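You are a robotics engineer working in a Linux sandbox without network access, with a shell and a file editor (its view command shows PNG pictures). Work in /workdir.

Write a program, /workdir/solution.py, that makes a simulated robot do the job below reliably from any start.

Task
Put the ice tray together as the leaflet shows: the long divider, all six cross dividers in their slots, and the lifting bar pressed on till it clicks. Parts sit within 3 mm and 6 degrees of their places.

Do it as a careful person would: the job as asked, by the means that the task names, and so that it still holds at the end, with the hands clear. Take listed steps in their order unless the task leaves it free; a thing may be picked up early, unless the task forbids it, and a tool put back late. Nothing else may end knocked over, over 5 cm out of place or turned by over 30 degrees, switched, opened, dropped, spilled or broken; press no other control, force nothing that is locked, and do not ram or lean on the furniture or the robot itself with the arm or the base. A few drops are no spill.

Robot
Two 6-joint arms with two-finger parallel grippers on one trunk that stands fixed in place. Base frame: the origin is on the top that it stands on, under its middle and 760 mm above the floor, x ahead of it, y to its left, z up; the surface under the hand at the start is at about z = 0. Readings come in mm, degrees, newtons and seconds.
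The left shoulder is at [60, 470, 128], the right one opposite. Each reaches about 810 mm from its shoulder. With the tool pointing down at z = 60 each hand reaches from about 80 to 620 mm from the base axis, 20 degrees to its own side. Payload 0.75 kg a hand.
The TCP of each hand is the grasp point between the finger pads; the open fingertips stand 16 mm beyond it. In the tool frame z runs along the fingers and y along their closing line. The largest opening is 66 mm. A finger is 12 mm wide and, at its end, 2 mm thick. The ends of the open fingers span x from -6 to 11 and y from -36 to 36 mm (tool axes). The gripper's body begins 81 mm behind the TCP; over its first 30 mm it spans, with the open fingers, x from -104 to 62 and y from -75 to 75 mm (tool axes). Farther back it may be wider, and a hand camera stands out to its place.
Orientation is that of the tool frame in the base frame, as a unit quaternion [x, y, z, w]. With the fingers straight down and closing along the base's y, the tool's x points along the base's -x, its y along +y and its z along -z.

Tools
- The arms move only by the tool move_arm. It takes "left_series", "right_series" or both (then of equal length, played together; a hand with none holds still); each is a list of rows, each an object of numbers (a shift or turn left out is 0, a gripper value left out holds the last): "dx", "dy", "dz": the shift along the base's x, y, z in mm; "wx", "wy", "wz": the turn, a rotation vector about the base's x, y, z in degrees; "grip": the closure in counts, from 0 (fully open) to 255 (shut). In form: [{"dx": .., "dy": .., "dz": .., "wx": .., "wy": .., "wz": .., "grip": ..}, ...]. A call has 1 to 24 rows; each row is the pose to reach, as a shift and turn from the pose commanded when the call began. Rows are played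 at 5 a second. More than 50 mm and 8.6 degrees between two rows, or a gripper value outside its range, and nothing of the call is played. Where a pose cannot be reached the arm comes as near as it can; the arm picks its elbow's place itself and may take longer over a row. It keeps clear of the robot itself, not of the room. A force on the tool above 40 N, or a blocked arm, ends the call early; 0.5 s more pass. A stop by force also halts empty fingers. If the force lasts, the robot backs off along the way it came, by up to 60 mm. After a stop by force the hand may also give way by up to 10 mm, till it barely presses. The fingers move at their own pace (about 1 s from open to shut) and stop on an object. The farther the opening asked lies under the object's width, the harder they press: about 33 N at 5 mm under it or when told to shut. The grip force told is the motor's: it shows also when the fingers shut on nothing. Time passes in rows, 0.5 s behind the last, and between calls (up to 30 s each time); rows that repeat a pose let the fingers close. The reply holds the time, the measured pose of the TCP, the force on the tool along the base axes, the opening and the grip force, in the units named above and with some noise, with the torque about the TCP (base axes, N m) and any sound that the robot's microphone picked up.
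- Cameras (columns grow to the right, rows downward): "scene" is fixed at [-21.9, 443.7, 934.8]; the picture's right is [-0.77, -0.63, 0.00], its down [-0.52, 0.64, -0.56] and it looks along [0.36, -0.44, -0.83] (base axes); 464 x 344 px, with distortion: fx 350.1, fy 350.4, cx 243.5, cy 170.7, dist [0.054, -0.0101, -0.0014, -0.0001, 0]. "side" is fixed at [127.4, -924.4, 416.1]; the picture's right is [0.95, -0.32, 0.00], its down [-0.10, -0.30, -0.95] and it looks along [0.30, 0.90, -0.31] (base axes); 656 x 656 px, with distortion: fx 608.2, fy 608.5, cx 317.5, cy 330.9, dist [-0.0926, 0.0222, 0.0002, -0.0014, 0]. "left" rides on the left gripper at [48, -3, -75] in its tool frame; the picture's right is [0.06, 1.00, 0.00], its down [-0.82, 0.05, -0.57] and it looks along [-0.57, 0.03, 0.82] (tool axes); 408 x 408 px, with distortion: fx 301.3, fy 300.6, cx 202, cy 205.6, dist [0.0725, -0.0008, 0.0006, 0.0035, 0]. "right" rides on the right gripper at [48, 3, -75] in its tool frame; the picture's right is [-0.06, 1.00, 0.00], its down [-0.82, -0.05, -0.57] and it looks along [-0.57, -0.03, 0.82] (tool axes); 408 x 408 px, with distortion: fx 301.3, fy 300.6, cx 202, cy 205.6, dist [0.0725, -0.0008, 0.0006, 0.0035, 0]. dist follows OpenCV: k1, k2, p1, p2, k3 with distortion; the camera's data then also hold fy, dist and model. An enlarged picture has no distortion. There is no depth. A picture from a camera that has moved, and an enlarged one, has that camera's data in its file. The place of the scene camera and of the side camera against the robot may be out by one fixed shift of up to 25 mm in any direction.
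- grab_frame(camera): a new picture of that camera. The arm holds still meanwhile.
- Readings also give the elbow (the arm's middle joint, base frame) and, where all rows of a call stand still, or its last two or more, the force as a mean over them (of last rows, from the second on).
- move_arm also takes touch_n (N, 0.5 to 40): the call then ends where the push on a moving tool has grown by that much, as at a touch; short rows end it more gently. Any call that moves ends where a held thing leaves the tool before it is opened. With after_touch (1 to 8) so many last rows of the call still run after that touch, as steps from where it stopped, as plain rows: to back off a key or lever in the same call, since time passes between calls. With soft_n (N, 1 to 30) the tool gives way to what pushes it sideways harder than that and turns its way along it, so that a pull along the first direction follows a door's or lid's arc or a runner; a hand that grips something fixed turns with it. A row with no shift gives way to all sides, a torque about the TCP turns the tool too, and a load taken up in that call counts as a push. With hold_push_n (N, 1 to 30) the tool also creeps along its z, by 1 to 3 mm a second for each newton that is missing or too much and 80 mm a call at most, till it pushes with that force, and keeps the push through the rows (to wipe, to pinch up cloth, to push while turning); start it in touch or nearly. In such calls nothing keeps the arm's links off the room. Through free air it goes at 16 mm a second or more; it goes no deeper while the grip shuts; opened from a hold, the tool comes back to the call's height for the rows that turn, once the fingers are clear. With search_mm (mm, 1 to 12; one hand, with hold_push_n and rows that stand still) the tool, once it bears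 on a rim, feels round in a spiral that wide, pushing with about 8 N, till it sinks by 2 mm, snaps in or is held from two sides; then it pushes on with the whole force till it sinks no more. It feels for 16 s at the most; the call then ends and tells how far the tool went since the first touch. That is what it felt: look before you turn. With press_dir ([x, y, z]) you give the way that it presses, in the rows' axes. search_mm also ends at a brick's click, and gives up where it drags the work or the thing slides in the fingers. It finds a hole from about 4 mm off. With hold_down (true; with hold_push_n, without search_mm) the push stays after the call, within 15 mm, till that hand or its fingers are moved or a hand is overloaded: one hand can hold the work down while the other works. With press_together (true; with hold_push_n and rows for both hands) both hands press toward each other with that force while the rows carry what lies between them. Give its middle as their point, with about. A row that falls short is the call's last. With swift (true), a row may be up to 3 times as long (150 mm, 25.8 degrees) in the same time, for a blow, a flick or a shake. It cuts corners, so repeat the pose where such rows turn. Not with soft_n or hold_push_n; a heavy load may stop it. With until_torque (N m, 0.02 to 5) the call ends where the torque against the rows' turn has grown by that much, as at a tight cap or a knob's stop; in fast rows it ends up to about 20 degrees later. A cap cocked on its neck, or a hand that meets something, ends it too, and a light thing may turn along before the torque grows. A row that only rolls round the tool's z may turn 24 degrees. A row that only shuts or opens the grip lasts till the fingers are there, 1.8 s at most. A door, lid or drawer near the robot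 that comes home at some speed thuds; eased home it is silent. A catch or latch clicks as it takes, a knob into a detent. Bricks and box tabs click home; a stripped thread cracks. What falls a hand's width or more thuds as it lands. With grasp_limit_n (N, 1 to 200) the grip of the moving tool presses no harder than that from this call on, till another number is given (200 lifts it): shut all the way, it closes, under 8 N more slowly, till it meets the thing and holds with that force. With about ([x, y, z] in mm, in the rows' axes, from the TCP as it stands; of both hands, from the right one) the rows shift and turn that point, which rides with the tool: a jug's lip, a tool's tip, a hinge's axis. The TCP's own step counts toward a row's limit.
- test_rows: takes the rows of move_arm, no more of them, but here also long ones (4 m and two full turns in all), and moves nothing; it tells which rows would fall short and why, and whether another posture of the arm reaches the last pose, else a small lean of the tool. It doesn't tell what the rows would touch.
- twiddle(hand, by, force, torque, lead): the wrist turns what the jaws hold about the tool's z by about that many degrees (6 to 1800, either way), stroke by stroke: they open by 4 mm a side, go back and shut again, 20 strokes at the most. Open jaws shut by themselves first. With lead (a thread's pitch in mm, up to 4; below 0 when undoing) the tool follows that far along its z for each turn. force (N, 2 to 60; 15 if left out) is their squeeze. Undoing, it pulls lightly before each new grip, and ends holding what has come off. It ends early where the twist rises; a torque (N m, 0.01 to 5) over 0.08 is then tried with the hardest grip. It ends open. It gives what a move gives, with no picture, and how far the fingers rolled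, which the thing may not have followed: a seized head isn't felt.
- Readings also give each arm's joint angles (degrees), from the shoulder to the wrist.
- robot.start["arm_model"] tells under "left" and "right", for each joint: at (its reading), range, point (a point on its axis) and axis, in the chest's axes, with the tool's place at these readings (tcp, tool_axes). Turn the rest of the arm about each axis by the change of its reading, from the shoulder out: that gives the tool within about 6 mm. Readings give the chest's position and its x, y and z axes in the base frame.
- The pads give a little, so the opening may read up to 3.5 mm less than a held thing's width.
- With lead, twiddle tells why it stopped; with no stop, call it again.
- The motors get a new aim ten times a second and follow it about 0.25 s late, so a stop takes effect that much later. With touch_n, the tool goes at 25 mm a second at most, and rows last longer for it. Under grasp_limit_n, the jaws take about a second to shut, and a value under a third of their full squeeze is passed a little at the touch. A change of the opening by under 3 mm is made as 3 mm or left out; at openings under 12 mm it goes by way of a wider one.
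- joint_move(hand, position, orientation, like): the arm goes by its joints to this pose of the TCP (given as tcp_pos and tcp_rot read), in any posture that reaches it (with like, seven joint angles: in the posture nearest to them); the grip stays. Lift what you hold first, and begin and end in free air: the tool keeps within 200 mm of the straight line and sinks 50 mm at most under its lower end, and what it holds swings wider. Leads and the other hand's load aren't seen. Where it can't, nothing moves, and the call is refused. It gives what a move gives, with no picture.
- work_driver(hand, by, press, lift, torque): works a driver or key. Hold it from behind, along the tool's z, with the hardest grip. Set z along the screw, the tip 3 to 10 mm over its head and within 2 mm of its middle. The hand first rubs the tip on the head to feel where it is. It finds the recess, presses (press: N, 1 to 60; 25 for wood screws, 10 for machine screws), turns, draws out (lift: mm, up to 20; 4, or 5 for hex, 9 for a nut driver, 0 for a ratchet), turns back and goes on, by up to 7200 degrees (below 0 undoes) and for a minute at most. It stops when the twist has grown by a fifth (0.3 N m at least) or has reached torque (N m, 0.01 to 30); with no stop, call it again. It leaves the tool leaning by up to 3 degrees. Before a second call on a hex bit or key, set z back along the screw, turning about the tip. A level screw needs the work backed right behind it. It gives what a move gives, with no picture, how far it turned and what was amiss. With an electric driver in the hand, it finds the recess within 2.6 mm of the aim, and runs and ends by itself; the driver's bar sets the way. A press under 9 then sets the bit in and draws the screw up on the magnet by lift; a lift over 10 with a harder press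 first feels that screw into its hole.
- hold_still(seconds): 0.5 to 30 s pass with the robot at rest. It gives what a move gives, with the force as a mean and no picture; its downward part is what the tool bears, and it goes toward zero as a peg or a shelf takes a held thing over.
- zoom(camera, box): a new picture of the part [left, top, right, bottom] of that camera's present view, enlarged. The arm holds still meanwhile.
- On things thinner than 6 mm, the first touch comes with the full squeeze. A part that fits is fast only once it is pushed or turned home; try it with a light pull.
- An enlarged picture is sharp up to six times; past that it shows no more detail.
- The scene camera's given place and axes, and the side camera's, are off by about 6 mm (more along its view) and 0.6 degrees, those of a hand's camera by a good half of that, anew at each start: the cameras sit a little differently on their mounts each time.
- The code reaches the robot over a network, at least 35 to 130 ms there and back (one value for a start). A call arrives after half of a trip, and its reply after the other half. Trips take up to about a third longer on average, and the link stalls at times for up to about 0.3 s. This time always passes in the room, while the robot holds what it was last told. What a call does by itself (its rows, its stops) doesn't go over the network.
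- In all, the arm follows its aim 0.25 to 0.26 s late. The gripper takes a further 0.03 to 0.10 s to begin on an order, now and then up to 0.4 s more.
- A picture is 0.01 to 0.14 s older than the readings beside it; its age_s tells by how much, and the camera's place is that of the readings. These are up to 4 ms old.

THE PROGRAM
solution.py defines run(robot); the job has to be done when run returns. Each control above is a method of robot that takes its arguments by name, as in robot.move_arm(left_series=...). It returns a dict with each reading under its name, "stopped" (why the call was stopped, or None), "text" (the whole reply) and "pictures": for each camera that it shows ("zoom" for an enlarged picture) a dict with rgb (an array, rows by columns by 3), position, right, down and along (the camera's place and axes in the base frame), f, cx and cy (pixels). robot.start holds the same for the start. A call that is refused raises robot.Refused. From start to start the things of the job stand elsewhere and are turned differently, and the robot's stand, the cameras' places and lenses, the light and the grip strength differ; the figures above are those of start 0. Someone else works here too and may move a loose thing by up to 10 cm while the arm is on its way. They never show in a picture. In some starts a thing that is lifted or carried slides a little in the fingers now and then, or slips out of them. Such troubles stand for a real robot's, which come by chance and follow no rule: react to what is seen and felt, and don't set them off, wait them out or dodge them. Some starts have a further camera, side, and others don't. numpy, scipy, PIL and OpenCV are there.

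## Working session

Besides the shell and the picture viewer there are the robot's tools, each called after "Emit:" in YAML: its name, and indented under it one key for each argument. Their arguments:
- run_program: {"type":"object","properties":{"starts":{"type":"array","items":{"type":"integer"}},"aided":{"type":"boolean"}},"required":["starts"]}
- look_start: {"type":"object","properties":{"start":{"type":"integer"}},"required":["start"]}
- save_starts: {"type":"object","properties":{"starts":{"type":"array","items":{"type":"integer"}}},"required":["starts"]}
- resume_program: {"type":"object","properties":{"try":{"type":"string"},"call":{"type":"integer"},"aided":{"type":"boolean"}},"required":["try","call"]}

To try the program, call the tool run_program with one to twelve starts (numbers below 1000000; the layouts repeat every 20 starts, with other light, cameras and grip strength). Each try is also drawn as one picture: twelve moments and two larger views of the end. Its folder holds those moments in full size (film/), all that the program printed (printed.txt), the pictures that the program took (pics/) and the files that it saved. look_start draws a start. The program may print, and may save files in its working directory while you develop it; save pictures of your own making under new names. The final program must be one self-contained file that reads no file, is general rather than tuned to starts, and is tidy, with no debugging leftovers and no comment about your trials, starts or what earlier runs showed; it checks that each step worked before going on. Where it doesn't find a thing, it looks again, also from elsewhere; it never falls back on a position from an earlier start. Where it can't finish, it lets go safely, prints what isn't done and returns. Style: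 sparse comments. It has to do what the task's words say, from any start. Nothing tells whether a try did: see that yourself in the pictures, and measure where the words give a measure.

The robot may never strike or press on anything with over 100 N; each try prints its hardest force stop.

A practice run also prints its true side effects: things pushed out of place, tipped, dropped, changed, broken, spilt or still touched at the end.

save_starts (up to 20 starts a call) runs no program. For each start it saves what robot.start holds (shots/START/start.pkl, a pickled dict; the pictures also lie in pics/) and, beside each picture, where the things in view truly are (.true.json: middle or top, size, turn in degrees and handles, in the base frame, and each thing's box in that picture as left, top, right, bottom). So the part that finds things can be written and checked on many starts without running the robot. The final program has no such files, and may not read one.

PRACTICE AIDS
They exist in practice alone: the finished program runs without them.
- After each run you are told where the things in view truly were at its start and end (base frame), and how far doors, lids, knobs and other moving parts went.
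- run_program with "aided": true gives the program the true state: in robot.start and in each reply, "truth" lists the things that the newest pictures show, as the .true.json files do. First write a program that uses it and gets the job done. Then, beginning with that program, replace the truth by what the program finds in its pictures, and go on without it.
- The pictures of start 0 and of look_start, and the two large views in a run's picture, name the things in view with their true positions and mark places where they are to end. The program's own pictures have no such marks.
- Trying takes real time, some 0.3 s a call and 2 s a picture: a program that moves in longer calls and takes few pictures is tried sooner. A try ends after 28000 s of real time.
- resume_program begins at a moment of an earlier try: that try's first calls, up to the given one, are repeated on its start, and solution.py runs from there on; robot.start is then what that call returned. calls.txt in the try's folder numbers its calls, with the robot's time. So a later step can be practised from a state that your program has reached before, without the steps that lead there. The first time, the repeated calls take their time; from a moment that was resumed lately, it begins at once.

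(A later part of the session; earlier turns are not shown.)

```bash
cd /workdir && wc -l src/*.py && cat build.py && cat src/g_job.py
```

```text
   80 src/a_geom.py
  178 src/b_shape.py
  297 src/c_vision.py
   79 src/d_belief.py
  246 src/e_arm.py
  264 src/f_scene.py
  468 src/g_job.py
  182 src/z_debug.py
 1794 total
import sys,glob
mode=sys.argv[1] if len(sys.argv)>1 else 'debug'
parts=[open(f).read().rstrip('\n')+'\n' for f in sorted(glob.glob('/workdir/src/[a-y]_*.py'))]
s='\n\n'.join(parts)
if mode!='final':
    s+="\nINJECT = %r"%(sys.argv[2] if len(sys.argv)>2 else None)+"\nPICS = %s\nTRACE = %r\n"%(mode=='debug',['survey','pick','insert','hand_over','press','find','locate','recover','set_down','slide_tray','release','review','withdraw','press_on_top'])+open('/workdir/src/z_debug.py').read()
else:
    s=''.join(l for l in s.splitlines(True) if not l.strip().startswith('log('))
open('/workdir/solution.py','w').write(s)
compile(s,'solution.py','exec'); print(len(s.splitlines()),'lines')
# ---------------------------------------------------------------- the job

class Job(Scene):
    def __init__(self, robot):
        super().__init__(robot)
        self.troubles = Trouble, robot.Refused, np.linalg.LinAlgError
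        self.tray_home, self.open_steps = None, list(self.parts)

    def stretch(self, poses):
        """For tray poses (x, y, yaw), how far from a shoulder its farthest slot lies."""
        axis = SLOTS[-1] * np.c_[np.cos(poses[:, 2] * RAD), np.sin(poses[:, 2] * RAD)]
        return np.max([norm(poses[:, :2] + k * axis - arm.tool.points[0, :2], axis=1)
                       for arm in self.arms for k in (1, -1)], axis=0)

    def room(self, start, goal):
        """Whether the tray can slide from start to goal without meeting anything."""
        ring = np.array(rectangle(-123, 123, -51, 51))
        rim = np.c_[np.linspace(ring, np.roll(ring, 1, 0), 12).reshape(-1, 2), np.zeros(48)]
        things = [t for t in self.obstacles(self.tray) if t.parent is None]
        gaps = []
        for p in np.linspace(start, goal, 9):
            points = apply(flat(*p), rim)
            gaps.append(min((np.abs(apply(inv(t.world()), points))[:, :2] - t.size[:2] / 2).max(1).min() for t in things))
        return min(gaps) > min(8, gaps[0] - 1) and gaps[-1] > 14

    def tray_now(self):
        return np.array([*self.tray.T[:2, 3], heading(self.tray.T[:3, 0])])

    def move_tray(self, wish, stretch=np.inf):
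        """Slides the tray as near to wish as the room and this limit on the stretch allow."""
        now = self.tray_now()
        moves = np.mgrid[-200:201:10, -200:201:10, -90:91:6].reshape(3, -1).T
        goals = wish + moves[np.argsort(norm(moves * [1, 1, 1.3], axis=1))]
        for goal in goals[(self.stretch(goals) < stretch) & (goals[:, 0] > 235)]:
            if self.room(now, goal):
                return self.slide_tray(flat(*goal))
        raise Trouble("there is no room to move the tray")

    def tray_in_reach(self):
        return self.stretch(self.tray_now()[None])[0] < 562

    def bring_tray(self):
        """Sees to it that both hands reach all slots with the fingers upright."""
        if not self.tray_in_reach():
            self.tray_home = self.tray_now() if self.tray_home is None else self.tray_home
            self.move_tray(self.tray_now(), 548)

    def return_tray(self):
        if self.tray_home is not None and not self.open_steps:
            self.check_tray(self.left)
            way = self.tray_home - self.tray_now()
            way[2] = wrap(way[2], 180)
            if norm(way * [1, 1, 1.7]) > 25:
                self.move_tray(self.tray_now() + way)

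    def approach_tray(self, arm, T):
        """Brings an empty hand to this pose in the tray's frame and looks with both cameras."""
        arm.settle(self.tray.world() @ T)
        if not any([self.see(view, self.tray) for view in (self.other(arm).look(self.tray_outline()), arm.look())]):
            raise Trouble("the tray is not where it was")

    def slide_tray(self, goal):
        """Takes the tray by its wall and slides it over the table."""
        start, options = self.tray.world(), []
        for arm, side, turn in itertools.product(self.arms, *[(np.eye(4), TURNED)] * 2):
            G = side @ flat(0, 49.5, 0) @ turn @ pose((PAD, 0, 39), DOWN)
            ends = [arm.tool.reach(raised(T @ G, 60)) for T in (start, goal)]
            if all(q is not None for q in ends) and abs(ends[0][5] - ends[1][5]) < 150 and not self.held(arm):
                options.append((max(abs(q[5]) / 10 - q[2] for q in ends), arm, G))
        if not options:
            raise Trouble("the tray is out of reach")
        _, arm, G = min(options, key=lambda o: o[0])
        watcher = self.other(arm)
        self.watch_from(watcher)
        arm.open(24)
        arm.go(raised(start @ G, 100))
        arm.feel()
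        for height in (55, 26):
            self.approach_tray(arm, raised(G, height))
        arm.settle(raised(self.tray.world() @ G, 20))
        arm.go(self.tray.world() @ G, 60)
        arm.shut(3)
        held = inv(arm.tool.T) @ self.tray.world()
        arm.go(goal @ G, 70, free=False)
        behind = (goal @ G - arm.tool.T)[:3, 3] * [1, 1, 0]
        log("behind", behind, arm.force)
        arm.go(pose(behind.clip(-20, 20)) @ goal @ G, 70, free=False)
        T = arm.tool.T @ held
        self.tray.T = flat(T[0, 3], T[1, 3], heading(T[:3, 0]))
        self.belief.reset(self.tray, [4, 4, 0.3, 0.05, 0.05, 3])
        arm.open(24)
        arm.go(raised(arm.tool.T, 100), 100, free=False)
        self.see(arm.look(), self.tray)
        self.check_tray(watcher)

    def meeting(self, giver, part, grasp):
        """Where a part held by its edges can be passed on: its pose and the other hand's grasp."""
        sign = 1 if giver is self.right else -1
        taken = min(part.face_grasps(), key=lambda g: g.T[0, 0] * grasp.T[0, 3])
        up, across = unit(np.array([0, sign, 1])), unit(np.array([0, sign, -1])) * grasp.T[1, 2]
        for x, y in itertools.product((280, 240, 320), (0, -50, -100)):
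            T = pose((x, y * sign, 160), np.array([np.cross(across, up), across, up]).T)
            if all(arm.tool.reach(back(T @ g.T, d)) is not None
                   for arm, g in ((giver, grasp), (self.other(giver), taken)) for d in (0, 110)):
                return T, taken
        return None

    def leeway(self, part, tool, *gaps):
        """How far a hand that reaches for the part keeps from the table and the other things."""
        points = hull(tool, *gaps)
        return min(clearance(points, self.obstacles(part)), points[:, 2].min())

    def choose(self, part):
        """The hand and the grasp that take the part with most room to spare."""
        T, options = part.world(), []
        for grasp in part.face_grasps() + part.edge_grasps():
            tool = T @ grasp.T
            lean = np.degrees(np.arccos(-tool[2, 2].clip(-1, 1)))
            room = self.leeway(part, tool, grasp.width, grasp.opening) if lean < 50 else -np.inf
            for arm in self.arms if room > -3 else ():
                ends = [arm.tool.reach(back(tool, d)) for d in (0, 90)]
                if all(q is not None for q in ends) and (not grasp.rank or self.meeting(arm, part, grasp)):
                    # a tightly folded arm is stiff, a stretched one soft and unsure
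                    posture = max(ends[0][2] - 125, 0) / 3 + max(90 - ends[0][2], 0) / 30 + abs(ends[0][5]) / 200
                    repeats = sum(a is arm and np.allclose(g.T, grasp.T) for a, g in part.tried)
                    cost = 4 * bool(grasp.rank) + grasp.rank - 4 * min(room, 2.5) + lean / 20 + posture + 0.8 * repeats
                    options.append((cost, arm, grasp, room, ends[0]))
        if not options:
            raise Trouble(f"the {part.name} is out of reach")
        log("grasp", *[(o[1].side, o[2].rank, o[2].T[:3, 3], round(float(o[3]), 1), o[4].round()) for o in sorted(options, key=lambda o: o[0])[:3]])
        return min(options, key=lambda o: o[0])[1:3]

    def see_part(self, arm, part):
        """Updates a part that is about to be taken from the hand's own picture."""
        view, belief = arm.look(), self.belief
        seen = part.parent in self.fixtures and self.see(view, part.parent)
        if part.parent is None:
            self.see_nearest(view, part.middle())
        if not belief.measure(view, part, slack=np.array([4, 3, 3, 5, 4, 2])) and not seen:
            raise Trouble(f"the {part.name} is not where it was")

    def take(self, arm, part, grasp):
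        """Closes in on the part along the fingers and grips it."""
        wide = min(66, grasp.width + 33)  # wide-open fingers leave the camera a better view
        roomy = self.leeway(part, back(part.world() @ grasp.T, grasp.depth + 6), wide) > 6
        arm.open(wide if roomy else grasp.opening)
        arm.go(back(part.world() @ grasp.T, 90))
        arm.feel()
        self.see_part(arm, part)
        for distance in (grasp.depth + 14, grasp.depth + 6):
            arm.settle(back(part.world() @ grasp.T, distance))
            self.see_part(arm, part)
        arm.open(grasp.opening)
        arm.settle(back(part.world() @ grasp.T, grasp.depth + 3))
        arm.go(part.world() @ grasp.T, 60)
        log("at grasp", untwist(inv(part.world() @ grasp.T) @ arm.tool.T))
        arm.shut(grasp.width)
        offset = untwist(grasp.T @ inv(arm.tool.T) @ part.world())
        part.parent, part.T, part.grasp = arm.tool, inv(grasp.T) @ twist(offset * grasp.free), grasp
        self.belief.reset(part, 0.35 + grasp.free * [1.2, 1.2, 1.2, 0, 0.7, 0.7] + np.r_[0, 0, 0, 3, 0, 0] * bool(grasp.rank))

    def see_held(self, part, *views):
        """Updates a part in a hand, where it may have slid."""
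        self.belief.doubt(part, 0.12 + part.grasp.free * [1.5, 1.5, 2.5, 0, 1.5, 1.5])
        seen, slack = False, 1 + part.grasp.free * [6, 6, 8, 0, 10, 10]
        for view in views:
            seen |= self.belief.measure(view, part, slack=None if seen else slack)
        return seen

    def holder(self, part):
        return next((arm for arm in self.arms if part.parent is arm.tool), None)

    def pick(self, part):
        if part.parent in self.fixtures:
            self.belief.reset(part, [1.5, 0.3, 0.2, 1.5, 0.1, 0.3])
        arm, grasp = self.choose(part)
        part.tried.append((arm, grasp))
        self.watch_from(self.other(arm))
        self.take(arm, part, grasp)

    def lift(self, part):
        arm = self.holder(part)
        arm.go(raised(arm.tool.T, 25), 50, free=False)
        arm.go(raised(arm.tool.T, 65), free=False)
        self.see_held(part, arm.look())
        log("in hand", untwist(part.grasp.T @ part.T))

    def hand_over(self, part):
        """Passes a part that is held by its edges to the other hand, which takes it by its faces."""
        giver, grasp = self.holder(part), part.grasp
        T, taken = self.meeting(giver, part, grasp)
        self.watch_from(self.other(giver))
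        giver.go(T @ inv(part.T), 120)
        self.see_held(part, giver.look())
        log("in hand", untwist(part.grasp.T @ part.T))
        self.take(self.other(giver), part, taken)
        giver.open(grasp.opening)
        giver.go(back(giver.tool.T, 90), 80, free=False)
        self.watch_from(giver)
        self.see_held(part, self.holder(part).look())
        log("in hand", untwist(part.grasp.T @ part.T))

    def aim(self, part, height):
        """The tool's pose that holds the part this high over its place."""
        return raised(self.tray.world() @ part.place, height) @ inv(part.T)

    def error(self, part):
        """How far the part is from its place, which it may take either way round."""
        return min((untwist(inv(self.tray.world() @ part.place @ turn) @ part.world()) for turn in (np.eye(4), TURNED)),
                   key=lambda error: norm(error[3:]))

    def in_place(self, part, height=0.0):
        error = self.error(part)
        return norm(error[:2]) < 2.8 and abs(error[2]) < 2.5 + height and norm(error[3:]) < 4

    def watch(self, part):
        """Both cameras look at the tray and the part in the hand; gives how far it is from its place."""
        arm = self.holder(part)
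        views = self.other(arm).look(np.vstack([self.tray_outline(), part.outline()])), arm.look()
        if not any([self.see(view, self.tray) for view in views]):
            raise Trouble("the tray is not where it was")
        if not self.see_held(part, *views):
            raise Trouble(f"the {part.name} is not to be seen in the hand")
        log("error", self.error(part), untwist(part.grasp.T @ part.T))
        return self.error(part)

    def insert(self, part):
        """Carries the part over its slot and threads it in."""
        arm, entry, options = self.holder(part), part.entry, []
        for part.place in (part.place, part.place @ TURNED):
            q = arm.tool.reach(self.aim(part, 40))
            options += [] if q is None else [(abs(q[5] - arm.tool.q[5]) + abs(q[5]), part.place)]
        if not options:
            raise Trouble(f"the place of the {part.name} is out of reach")
        part.place = min(options, key=lambda o: o[0])[1]
        self.watch_from(self.other(arm))
        arm.go(self.aim(part, entry + 55))
        arm.feel()
        arm.settle(self.aim(part, entry + 22))
        self.watch(part)
        for _ in range(3):
            arm.settle(self.aim(part, entry + 6), 0.8)
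            error = self.watch(part)
            if norm(error[:2]) < 1.2 and norm(error[3:]) < 1:
                break
        for top, low in ((entry + 1, entry - 8), (9, 0)) if part is self.bar else ((entry + 1, entry - 14),):
            arm.wiggle(self.aim(part, top), self.aim(part, low), 1.5, (top - low) // 4 + 1)
            error = self.watch(part)
            if error[2] > low + 6.5 or norm(error[3:]) > 3:
                raise Trouble(f"the {part.name} caught on its way in")

    def push_home(self, part):
        arm = self.holder(part)
        if (part.world()[:3, 0] @ (self.tray.world() @ part.place)[:3, 0]) < 0:
            part.place = part.place @ TURNED
        for depth in (2, 6):
            arm.go(self.aim(part, -depth), 40, free=False)
            self.watch(part)
            if self.in_place(part):
                return
        raise Trouble(f"the {part.name} did not go home")

    def clicked(self):
        return any("snap" in arm.heard for arm in self.arms)

    def press(self, arm):
        """Leans on the bar, harder step by step, till it clicks."""
        rest, start = arm.command, arm.tool.T[2, 3]
        for depth in range(10, 70, 5):
            if self.clicked() or arm.force[2] > 32 or start - arm.tool.T[2, 3] > 12:
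                break
            arm.play([arm.tool.solve(raised(arm.tool.forward(rest), -depth), rest)] * 2)
            log("press", depth, arm.force, round(start - arm.tool.T[2, 3], 1), arm.heard)
        arm.play(np.linspace(arm.command, rest, 4)[1:])

    def press_on_top(self):
        """Presses the bar with both fingertips on its handle, where a grip would slide."""
        options = []
        for arm, yaw in itertools.product(self.arms, (90, -90)):
            G = self.bar.place @ flat(0, 0, yaw) @ pose((PAD, 0, self.bar.size[2] + TIP), DOWN)
            q = arm.tool.reach(raised(self.tray.world() @ G, 50))
            options += [] if q is None else [(abs(q[5]), arm, G)]
        if not options:
            raise Trouble("the lifting bar is out of reach")
        _, arm, G = min(options, key=lambda o: o[0])
        self.watch_from(self.other(arm))
        arm.open(36)
        arm.go(raised(self.tray.world() @ G, 50))
        arm.feel()
        for height in (25, 10):
            self.approach_tray(arm, raised(G, height))
        arm.settle(raised(self.tray.world() @ G, 7), 0.8)
        arm.go(raised(self.tray.world() @ G, -1), 40, free=False)
        self.press(arm)
        arm.go(raised(arm.tool.T, 80), 80, free=False)
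        if not self.clicked():
            raise Trouble("the lifting bar did not click")

    def release(self, part):
        arm = self.holder(part)
        arm.open(part.size[1] + 14)
        part.parent, part.T = self.tray, part.place
        arm.go(raised(arm.tool.T, 30), 60, free=False)
        arm.go(raised(arm.tool.T, 60))
        if self.amiss([part], self.other(arm).look(self.tray_outline()), arm.look()):
            raise Trouble(f"the {part.name} is not in its place")

    def amiss(self, parts, *views):
        """Those of the parts in the tray that the pictures do not show in their places."""
        unseen = list(parts)
        for part in parts:
            self.belief.reset(part, [0.5, 0.5, 2, 1, 1, 0.3])
        for view in views:
            self.see(view, self.tray)
            for part in parts:
                if self.belief.measure(view, part) and part in unseen:
                    unseen.remove(part)
        log("seated", *[(part not in unseen, self.error(part)) for part in parts])
        return [part for part in parts if part in unseen or not self.in_place(part)]

    def set_down(self, part):
        """Lays the part in the hand on a free spot of the table."""
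        arm, options = self.holder(part), []
        line = np.outer(np.linspace(-0.5, 0.5, 21), X * part.size[0]) + 5 * Z
        for x, y, yaw in itertools.product(range(160, 421, 20), range(-400, 301, 20), range(0, 360, 90)):
            points = apply(flat(x, y, yaw), line)
            room = min(clearance(points, self.obstacles(part)), 450 - points[:, 0].max(), points[:, 0].min() - 110)
            if room > 22:
                options.append((norm(points[10] - part.middle()) - 15 * min(room, part.size[2] + 15), flat(x, y, yaw)))
        for _, spot in sorted(options, key=lambda o: o[0]):
            tool = spot @ pose(R=DOWN @ part.grasp.T[:3, :3].T) @ inv(part.T)
            tool = raised(tool, 1 - apply(tool @ inv(arm.tool.T), part.outline())[:, 2].min())
            if all(arm.tool.reach(raised(tool, z)) is not None for z in (0, 90)) and self.apart(arm, tool):
                arm.go(raised(tool, 90))
                arm.go(tool, 60, free=False)
                part.attach(None)
                part.lost = True
                arm.open(part.grasp.opening + 10)
                return arm.go(raised(arm.tool.T, 110), 100, free=False)
        raise Trouble(f"there is no room to put the {part.name} down")

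    def withdraw(self):
        """After trouble: empty hands open, and both hands draw back."""
        for arm in sorted(self.arms, key=lambda a: bool(self.held(a))):
            part = self.held(arm)
            if part and arm.gap < max(1.0, part.grasp.width - 4):
                part.attach(None)
                part.lost, part = True, None
            if not part and arm.gap < 65:
                arm.open(arm.gap + 16)
            low = arm.tool.T[2, 3] < 125
            if low or not (part or self.apart(arm, arm.tool.T)):
                arm.go(raised(arm.tool.T, 140 - arm.tool.T[2, 3]) if part else back(arm.tool.T, 90), 60, free=False)
            arm.resume()
            if not part:
                self.watch_from(arm)

    def recover(self, part, regrip):
        """Takes stock again of the tray and of the part."""
        arm = self.holder(part)
        self.check_tray(self.other(arm) if arm else self.left)
        if arm and (regrip or not self.tray_in_reach()):
            self.set_down(part)
        self.bring_tray()
        if not self.holder(part):
            part.lost, stand = True, self.rack if part in self.crosses else self.board
            try:
                self.find(stand, stand.middle())
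            except Trouble as trouble:
                print(f"Going on: {trouble}.")

    def fit(self, part):
        """One go at putting the part into its place, from wherever it is now."""
        if part.lost:
            self.locate(part)
            if self.in_place(part) and (part is not self.bar or self.clicked()):
                part.attach(self.tray)
                return
        in_slot = not self.holder(part) and self.in_place(part, 8)
        if not self.holder(part):
            self.pick(part)
            if not in_slot:
                self.lift(part)
        if part.grasp.rank:
            self.hand_over(part)
        if not in_slot:
            for arm in self.arms:
                arm.heard = ""
            self.insert(part)
        self.push_home(part)
        if part is self.bar:
            self.press(self.holder(part))
        self.release(part)
        if part is self.bar and not self.clicked():
            self.press_on_top()

    def persist(self, step, part=None, tries=4):
        for attempt in range(tries):
            try:
                if attempt:
                    self.withdraw()
                if attempt and part:
                    self.recover(part, attempt % 3 == 0)
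                return step()
            except self.troubles as trouble:
                log("TROUBLE", trouble)
                if attempt == tries - 1:
                    raise
                print(f"Trying again: {trouble}.")

    def install(self, part):
        self.persist(lambda: self.fit(part), part, 8)
        self.open_steps.remove(part)

    def plan(self):
        """Gives each part its place; the cross dividers go in from one end."""
        self.long.place, self.bar.place = flat(0, 0, 0, FLOOR), flat(0, 0, 0, 32)
        crosses = sorted(self.crosses, key=lambda c: norm(c.middle() - self.tray.middle()))
        near = np.sign(self.tray.T[0, 0]) * np.sign(wrap(heading(self.tray.T[:3, 0]), 180)) * np.sign(self.rack.T[1, 3])
        for cross, x in zip(crosses, near * SLOTS):
            cross.place = flat(x, 0, 90, FLOOR)
        self.open_steps = [self.long] + crosses + [self.bar]

    def review(self):
        """Looks the fitted parts over from both sides; any that is out of place is to be done again."""
        for arm in self.arms:
            self.watch_from(arm)
        fitted = self.load(self.tray)[1:]
        for part in self.amiss(fitted, *[arm.look(self.tray_outline()) for arm in self.arms])[::-1]:
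            part.lost = True
            self.open_steps.insert(0, part)

    def prepare(self):
        self.survey()
        self.check_tray(self.left)
        self.bring_tray()
        self.plan()

    def assemble(self):
        self.persist(self.prepare)
        while len(self.open_steps) > 1:
            self.install(self.open_steps[0])
        for _ in range(2):
            self.persist(self.review)
            for part in list(self.open_steps):
                self.install(part)

    def let_go(self):
        self.withdraw()
        for part in filter(self.holder, self.parts):
            self.set_down(part)
        for arm in self.arms:
            self.watch_from(arm)


def run(robot):
    job = Job(robot)
    for aim, step in (("assemble the tray", job.assemble),
                      ("put the tray back", lambda: job.persist(job.return_tray)),
                      ("clear the hands", lambda: job.persist(job.let_go))):
        try:
            step()
        except job.troubles as trouble:
            print(f"Could not {aim}: {trouble}.")
    if job.open_steps:
        print("Not done: " + ", ".join(part.name for part in job.open_steps) + ".")
    else:
        print("The ice tray is assembled.")
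```

```bash
cd /workdir && cat src/e_arm.py src/z_debug.py
```

```text
# ---------------------------------------------------------------- arms

JOINTS = [0, 1, 3, 4, 5, 6]
KEYS = ("dx", "dy", "dz", "wx", "wy", "wz")


class Trouble(Exception):
    pass


class Chain(Node):
    """An arm's joints; as a node it stands at the tool, and a nudge changes the joints' offsets."""

    def __init__(self, model, chest):
        super().__init__()
        self.home = np.array(model["at"])[JOINTS]
        self.limits = np.array(model["range"])[JOINTS]
        self.points = np.array(model["point"])[JOINTS] + chest
        self.axes = unit(np.array(model["axis"])[JOINTS])
        u, _, vt = np.linalg.svd(np.array(model["tool_axes"]).T)
        self.rest = pose(np.array(model["tcp"]) + chest, u @ vt)
        self.q, self.offsets = self.home.copy(), np.zeros(6)

    def links(self, q):
        """The tool's pose, and a point and the axis of each joint."""
        R, p, points, axes = np.eye(3), np.zeros(3), [], []
        for point, axis, angle in zip(self.points, self.axes, q - self.home):
            points.append(R @ point + p)
            axes.append(R @ axis)
            R = R @ rot(axis * angle)
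            p = points[-1] - R @ point
        return pose(p, R) @ self.rest, np.array(points), np.array(axes)

    def forward(self, q):
        return self.links(q)[0]

    def jacobian(self, q):
        T, points, axes = self.links(q)
        return T, np.vstack([np.cross(axes, T[:3, 3] - points).T * RAD, axes.T])

    def solve(self, T, q):
        q = np.array(q, float)
        for _ in range(40):
            now, J = self.jacobian(q)
            error = np.r_[T[:3, 3] - now[:3, 3], rotvec(T[:3, :3] @ now[:3, :3].T)]
            if np.abs(error).max() < 0.01:
                return q
            step = np.linalg.solve(J.T @ J + 1e-4 * np.eye(6), J.T @ error)
            q += step * min(1.0, 25 / np.abs(step).max())
        return None

    def reach(self, T, margin=5.0):
        """The readings at which the tool truly has this pose, elbow up; None if they are out of range."""
        wrist = apply(T @ inv(self.rest), self.points[4]) - self.points[0]
        turn = wrap(heading(wrist) - heading(self.points[4] - self.points[0]))
        q = np.array([self.home[0] + turn * self.axes[0, 2], 0, 90, 0, 80, 0])
        q[5] = heading(self.forward(q)[:3, :3].T @ T[:3, 0]) * np.sign(self.axes[5] @ self.rest[:3, 2])
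        q = self.solve(T, q)
        if q is None or norm(wrist[:2]) < 130:
            return None
        q = wrap(q - self.offsets)
        return q if self.allows(q, margin) else None

    def allows(self, q, margin):
        inside = np.all(q >= self.limits[:, 0] + margin) and np.all(q <= self.limits[:, 1] - margin)
        return inside and min(q[2], q[4]) > 8 + margin

    def motion(self, frame):
        T, J = self.jacobian(self.q + self.offsets)
        return adjoint(inv(frame) @ pose(T[:3, 3])) @ J

    def nudge(self, step):
        self.offsets = self.offsets + step
        self.T = self.forward(self.q + self.offsets)


class Arm:
    """Moves by the joints, each commanded past its goal by what its friction holds back."""
    LAG = np.array([[-0.17, -1.8, -0.9, -0.15, -0.25, -0.2], [0.17, -0.3, 0.0, 0.15, 0.3, 0.2]])
    STILL = np.array([0.07, 0.1, 0.15, 0.2, 0.2, 0.25])

    def __init__(self, robot, side, belief):
        self.robot, self.side, self.belief = robot, side, belief
        self.tool = Chain(robot.start["arm_model"][side], np.array(robot.start["chest position"]))
        self.jaws = Node(parent=self.tool)
        self.fingers = [Node(parent=self.jaws, shape=finger_shape(k)) for k in (1, -1)]
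        self.bodies = self.fingers + [Node(parent=self.tool, shape=palm_shape())]
        self.read(robot.start)
        self.lens = robot.start["pictures"][side]
        self.camera = Node(inv(self.tool.T) @ camera_pose(self.lens), self.tool)
        self.command, self.in_step, self.lags, self.heard = self.tool.q.copy(), False, [], ""
        belief.scene += self.bodies
        belief.reset(self.tool, [1.3, 1.0, 1.3, 2.5, 2.5, 3.0])
        belief.reset(self.camera, [3, 3, 3, 0.35, 0.35, 0.35])

    def read(self, reply):
        side, tool = self.side, self.tool
        T = pose(reply[side + "_tcp_pos"], Rotation.from_quat(reply[side + "_tcp_rot"]).as_matrix())
        told = np.array(reply[side + "_joint angles"])[JOINTS]
        q = tool.solve(T, told)
        q = told if q is None or np.abs(q - told).max() > 1 else q
        travel = np.abs(q - tool.q).max()
        tool.q = q
        tool.nudge(0)
        if travel > 0.4:
            self.belief.doubt(tool, [min(0.25, 0.03 + 0.005 * travel)] * 6)
        self.reply, self.gap, self.force = reply, reply[side + "_finger_gap"], np.array(reply[side + "_contact_force"])
        for finger, k in zip(self.fingers, (1, -1)):
            finger.T = pose(Y * k * self.gap / 2)

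    def lag(self, q):
        """Command minus reading for each joint near q, when it has run down and when it has run up."""
        total, weight = 0.02 * self.LAG, np.full((2, 6), 0.02)
        for age, (at, way, lag) in enumerate(self.lags[::-1]):
            w = np.array([way < 0, way > 0]) * np.exp(-0.5 * (norm((at - q)[1:3]) / 12) ** 2) * 0.97 ** age
            total, weight = total + w * lag, weight + w
        return total / weight

    def play(self, commands, grip=None):
        """Runs through these joint commands."""
        path = [self.command]
        for q in commands:
            step = untwist(inv(self.tool.forward(path[-1])) @ self.tool.forward(q))
            path += list(np.linspace(path[-1], q, 2 + int(max(norm(step[:3]) / 45, norm(step[3:]) / 7.8)))[1:])
        for k in range(1, len(path), 24):
            start, rows = self.tool.forward(self.command), []
            for T in map(self.tool.forward, path[k:k + 24]):
                step = np.r_[T[:3, 3] - start[:3, 3], rotvec(T[:3, :3] @ start[:3, :3].T)]
                rows.append(dict(zip(KEYS, map(float, step)), **({} if grip is None else {"grip": grip})))
            self.command = path[k:k + 24][-1]
            self.check(self.robot.move_arm(**{self.side + "_series": rows}))

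    def check(self, reply):
        self.read(reply)
        self.in_step &= not reply["stopped"]
        self.heard += str(reply.get("heard", ""))
        if reply["stopped"]:
            self.command = self.tool.q + self.lag(self.tool.q).mean(0)
            raise Trouble(f"the {self.side} arm was stopped ({reply['stopped']})")

    def resume(self):
        """In free air: makes the command known again after a stop."""
        if not self.in_step:
            T, self.in_step = self.tool.forward(self.command), True
            self.check(self.robot.joint_move(hand=self.side, position=T[:3, 3].tolist(),
                                             orientation=Rotation.from_matrix(T[:3, :3]).as_quat().tolist(),
                                             like=np.insert(self.command, 2, 0).tolist()))

    def line(self, goal, speed):
        """Readings along a straight way of the tool, eased at both ends."""
        tool, start = self.tool, self.tool.q
        first, last = tool.forward(start)[:3, 3], tool.forward(goal)[:3, 3]
        poses = [tool.forward(q) for q in np.linspace(start, goal, 9)]
        turn = 8 * max(norm(untwist(inv(a) @ b)[3:]) for a, b in zip(poses, poses[1:]))
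        count = 1 + int(max(norm(last - first) / (0.2 * speed), turn / 7.5))
        times = np.arange(count + 1) / count
        if count > 3:
            times = np.r_[0, 0.35 / count, times[1:-1], 1 - 0.35 / count, 1]
        plain = start + np.outer(times, goal - start)
        path = [tool.solve(pose(first + (last - first) * t, tool.forward(q)[:3, :3]), q) for t, q in zip(times, plain)]
        return np.array(path) if all(q is not None and tool.allows(q, 1.0) for q in path) else plain

    def follow(self, path, free=True):
        path = np.array(path)
        moving = np.ptp(path, axis=0) > self.STILL
        path[:, ~moving] = path[0, ~moving]
        ways = np.sign(np.diff(path, axis=0))
        lags = np.array([self.lag(q) for q in path])
        commands = path + lags.mean(1) + np.vstack([ways[:1], ways]) * (lags[:, 1] - lags[:, 0]) / 2
        self.play(commands)
        if free and norm(self.tool.forward(self.tool.q)[:3, 3] - self.tool.forward(path[-1])[:3, 3]) > 30:
            self.command, self.in_step = self.tool.q + self.lag(self.tool.q).mean(0), False
            raise Trouble(f"the {self.side} arm fell short")
        if free and norm(self.force) > 24:
            raise Trouble(f"the {self.side} hand met something")
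        if free and self.in_step and norm(self.force) < 15:
            way = ways[-1]
            origin = np.where(way > 0, path.min(0), path.max(0))
            moved = (self.tool.q - origin) * way > 2 * self.STILL
            stuck = ~moved & ((path[-1] - origin) * way > 4 * self.STILL)
            self.lags.append((self.tool.q, way * (moved | stuck), self.command - self.tool.q + 0.3 * way * stuck))

    def angles(self, T):
        q = self.tool.reach(T, 2.0)
        if q is None:
            raise Trouble(f"the {self.side} arm cannot reach its next pose")
        return q

    def go(self, T, speed=160.0, free=True):
        self.follow(self.line(self.angles(T), speed), free)

    def wiggle(self, first, last, radius, turns):
        """Circles on its way from one pose to another, so that an edge finds its slot."""
        path = [self.tool.q]
        for t in np.linspace(0, 1, 6 * turns + 1)[1:]:
            offset = rot(Z * 360 * turns * t) @ X * radius * min(1, 5 * t, 5 * (1 - t))
            path.append(self.angles(pose(offset) @ first @ twist(t * untwist(inv(first) @ last))))
        self.follow(path, free=False)

    def settle(self, T, tolerance=1.2, rounds=5):
        """Goes to T in free air and corrects by the readings."""
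        for _ in range(rounds):
            self.go(T, 60)
            error = self.tool.T[:3, 3] - T[:3, 3]
            if norm(error * [1, 1, 0.5]) < tolerance and norm(untwist(inv(T) @ self.tool.T)[3:]) < 0.8:
                break

    def feel(self):
        """Rocks the joints a little to learn their friction here."""
        q = self.tool.q
        if not any(norm((at - q)[1:3]) < 10 and way[1] < 0 and way[2] for at, way, _ in self.lags):
            for k in (1, 0):
                self.follow(self.line(q + k * np.array([1, -3, -2.5, 1.5, 2, 1.5]), 60))

    def open(self, width):
        self.play([self.command], grip=int(np.clip(round((66.1 - width) / 0.26), 0, 255)))

    def shut(self, width):
        """Grips a thing of this width."""
        self.play([self.command], grip=255)
        self.play([self.command] * 2)
        log("gap", self.gap, width, self.reply[self.side + "_grip_force"])
        if not max(1.0, width - 3.5) < self.gap < width + 2.5:
            raise Trouble(f"the {self.side} hand did not get the grip it meant")

    def look(self, points=None):
        """A picture from the hand's camera, enlarged on these points."""
        height, width = self.lens["rgb"].shape[:2]
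        box = [0, 0, width, height]
        if points is not None:
            P = apply(inv(self.camera.world()), points)
            uv = P[:, :2] / np.maximum(P[:, 2:], 1) * self.lens["f"] + [self.lens["cx"], self.lens["cy"]]
            side = int(np.clip(np.ptp(uv, axis=0).max() * 1.1 + 14, 80, min(width, height)))
            corner = np.clip((uv.min(0) + uv.max(0) - side) / 2, 0, [width - side, height - side]).astype(int)
            box = [int(v) for v in (*corner, *(corner + side))]
        reply = self.robot.zoom(camera=self.side, box=box)
        self.heard += str(reply.get("heard", ""))
        return View(reply["pictures"]["zoom"], self.camera)

    def viewpoint(self, target, distance, azimuth, slope, off=18):
        """The tool's pose for looking at target along this azimuth, slope degrees from straight down."""
        R = rot(Z * azimuth) @ rot(Y * (off - slope)) @ DOWN
        back = rot(Z * azimuth) @ rot(-Y * slope) @ Z
        return pose(np.asarray(target) + distance * back - R @ self.camera.T[:3, 3], R)




# ---------------------------------------------------------------- DEBUG
import time, pickle, traceback
np.set_printoptions(precision=1, suppress=True, linewidth=200)
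_log = open("log.txt", "w")
_state = {"n": 0, "call": 0, "clock": 0, "truth": {}, "job": None}


def log(*a):
    print(f"[{_state['call']:3d} {_state['clock']:5.1f}]", *a, file=_log, flush=True)


def draw(view, bodies, scene):
    im = (255 * (view.rgb[..., ::-1] / 255.) ** 0.7).astype(np.uint8)
    k = 2
    im = cv2.resize(im, None, fx=k, fy=k, interpolation=cv2.INTER_CUBIC)
    for b in bodies:
        s = Sight(view, b, scene, 700)
        if len(s.P) < 1:
            continue
        uv, _ = s.pixels()
        for p, o in zip(uv, s.borne_out() > 0.5):
            cv2.circle(im, tuple(((p + .5) * k - .5).round().astype(int)), 1, (0, 255, 0) if o else (255, 0, 255), -1)
    return im


_match = Belief.match
_dump = []
_vinit = View.__init__


def vinit(self, *a):
    _vinit(self, *a)
    self.call = _state["zoom"] = _state.get("zoom", -1) + 1


View.__init__ = vinit
for _n in ("tray", "long", "cross", "bar", "rack", "board", "finger", "palm"):
    def _wrap(f, n):
        def g(*a):
            shape = f(*a)
            shape.kind = (n, a)
            return shape
        return g
    globals()[_n + "_shape"] = _wrap(globals()[_n + "_shape"], _n)


def match(self, views, node, bodies, *a, **o):
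    t = time.process_time()
    view = views[0]
    q, T, fit = _match(self, views, node, bodies, *a, **o)
    _state["n"] += 1
    scene = self.scene + [b for b in bodies if b not in self.scene]
    _dump.append(dict(n=_state["n"], call=view.call, camera=view.camera.world(), views=[(v.call, v.camera.world()) for v in views], node=node.world(), name=node.name, o=o, q=q,
                      found=node.world() @ inv(node.T) @ T, spread=self.spread(node, view.camera),
                      scene=[(b.shape.kind, b.world(), b.rides_on(node), b in bodies) for b in scene]))
    sig = np.sqrt(np.diag(self.spread(node, view.camera)))
    job = _state["job"]
    cam = "L" if view.camera is job.left.camera else "R" if view.camera is job.right.camera else "F"
    log(f"m{_state['n']:03d} {cam} {node.name or 'jaws':8.8s} {'W' if 'slack' in o else ''}q={q:.2f} d={untwist(inv(node.T) @ T)} s={sig} t={time.process_time() - t:.1f}")
    if PICS:
        old, node.T = node.T, T
        im = np.hstack([draw(v, bodies, self.scene + [b for b in bodies if b not in self.scene]) for v in views])
        node.T = old
        cv2.putText(im, f"m{_state['n']:03d} {cam} {node.name} {q:.2f}", (5, 25), 0, 0.8, (0, 255, 255), 2)
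        cv2.imwrite(f"m{_state['n']:03d}.jpg", im, [cv2.IMWRITE_JPEG_QUALITY, 88])
    return q, T, fit


Belief.match = match


class Spy:
    def __init__(self, robot):
        self._r, self.start, self.Refused = robot, robot.start, robot.Refused

    def __getattr__(self, name):
        f = getattr(self._r, name)

        def call(**k):
            drop = _state.pop("drop", None) if name == "move_arm" else None
            if drop is not None:
                (key, rows), = k.items()
                rows = rows[:max(1, int(round(drop * len(rows))))]
                rows = rows[:16] + [dict(rows[:16][-1], grip=g) for g in (255, 255, 190, 190, 190, 255, 255, 255)]
                if _state["wide"]:
                    rows = [dict(r, grip=140) if r.get("grip") == 190 else r for r in rows]
                r = dict(f(**{key: rows}), stopped="injected drop")
                log("INJECT drop at", np.array(r[key[:-7] + "_tcp_pos"]))
            else:
                r = f(**k)
            _state["call"] += 1
            _state["clock"] = r.get("clock", _state["clock"])
            for side in ("left", "right"):
                if name != "zoom" and norm(r[side + "_contact_force"]) > 17:
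                    log("FORCE", side, np.array(r[side + "_contact_force"]), np.array(r[side + "_tcp_pos"]))
            if r.get("stopped"):
                log("STOPPED", name, r["stopped"])
            for line in r.get("text", "").split("\n"):
                if any(w in line.lower() for w in ("sound", "click", "thud", "heard")):
                    log("SOUND", line[:200])
            return r
        return call


_init = Job.__init__


def init(self, robot):
    _state["job"] = self
    _init(self, robot)


Job.__init__ = init


def traced(cls, name):
    f = getattr(cls, name)

    def g(self, *a, **k):
        log(">", name, *[getattr(x, "name", None) or getattr(x, "side", "") for x in a])
        return f(self, *a, **k)
    setattr(cls, name, g)


for _n in TRACE:
    if hasattr(Job, _n):
        traced(Job, _n)
_insert, _pick = Job.insert, Job.pick


def insert(self, part):
    if _state["plan"].get(part.name, [None])[0] == "drop":
        self.watch_from(self.other(self.holder(part)))
        _state["drop"], _state["wide"] = _state["plan"].pop(part.name)[1], part is self.bar
    if _state["plan"].get(part.name, [None])[0] == "tray":
        shove(self.tray, _state["plan"].pop(part.name)[1])
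    return _insert(self, part)


def shove(thing, move):
    log("INJECT shove", thing.name, move)
    thing.T = pose((move[0], move[1], 0)) @ thing.T @ flat(0, 0, move[2])


def pick(self, part):
    if _state["plan"].get(part.name, [None])[0] == "source":
        shove(part.parent or part, _state["plan"].pop(part.name)[1])
    return _pick(self, part)


Job.insert, Job.pick = insert, pick
if INJECT == "top":
    _press = Job.press
    Job.press = lambda self, arm: None if self.held(arm) else _press(self, arm)
_run = run


def run(robot):
    rng = np.random.default_rng(int(np.asarray(robot.start["pictures"]["scene"]["rgb"]).sum()))
    names = ["long divider", f"cross divider {rng.integers(1, 4)}", f"cross divider {rng.integers(4, 7)}", "lifting bar"]
    _state["plan"] = {}
    if INJECT == "drop":
        _state["plan"] = {n: ("drop", rng.uniform(0.1, 1)) for n in names}
    if INJECT == "shove":
        for n in names:
            a, r = rng.uniform(0, 6.28), rng.uniform(15, 100)
            _state["plan"][n] = (rng.choice(["tray", "source"]), np.array([r * np.cos(a), r * np.sin(a), rng.uniform(-15, 15)]))
    log("plan", _state["plan"])
    try:
        _run(Spy(robot))
    except Exception:
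        log(traceback.format_exc())
        print(traceback.format_exc()[-600:])
    job = _state["job"]
    for n in (job.tray, job.rack, job.board):
        log(n.name, n.world()[:3, 3], round(heading(n.world()[:3, 0]), 1))
    for a in (job.left, job.right):
        log(a.side, "offsets", a.tool.offsets)
    log("cpu", time.process_time())
    pickle.dump(_dump, open("dump.pkl", "wb"))
```

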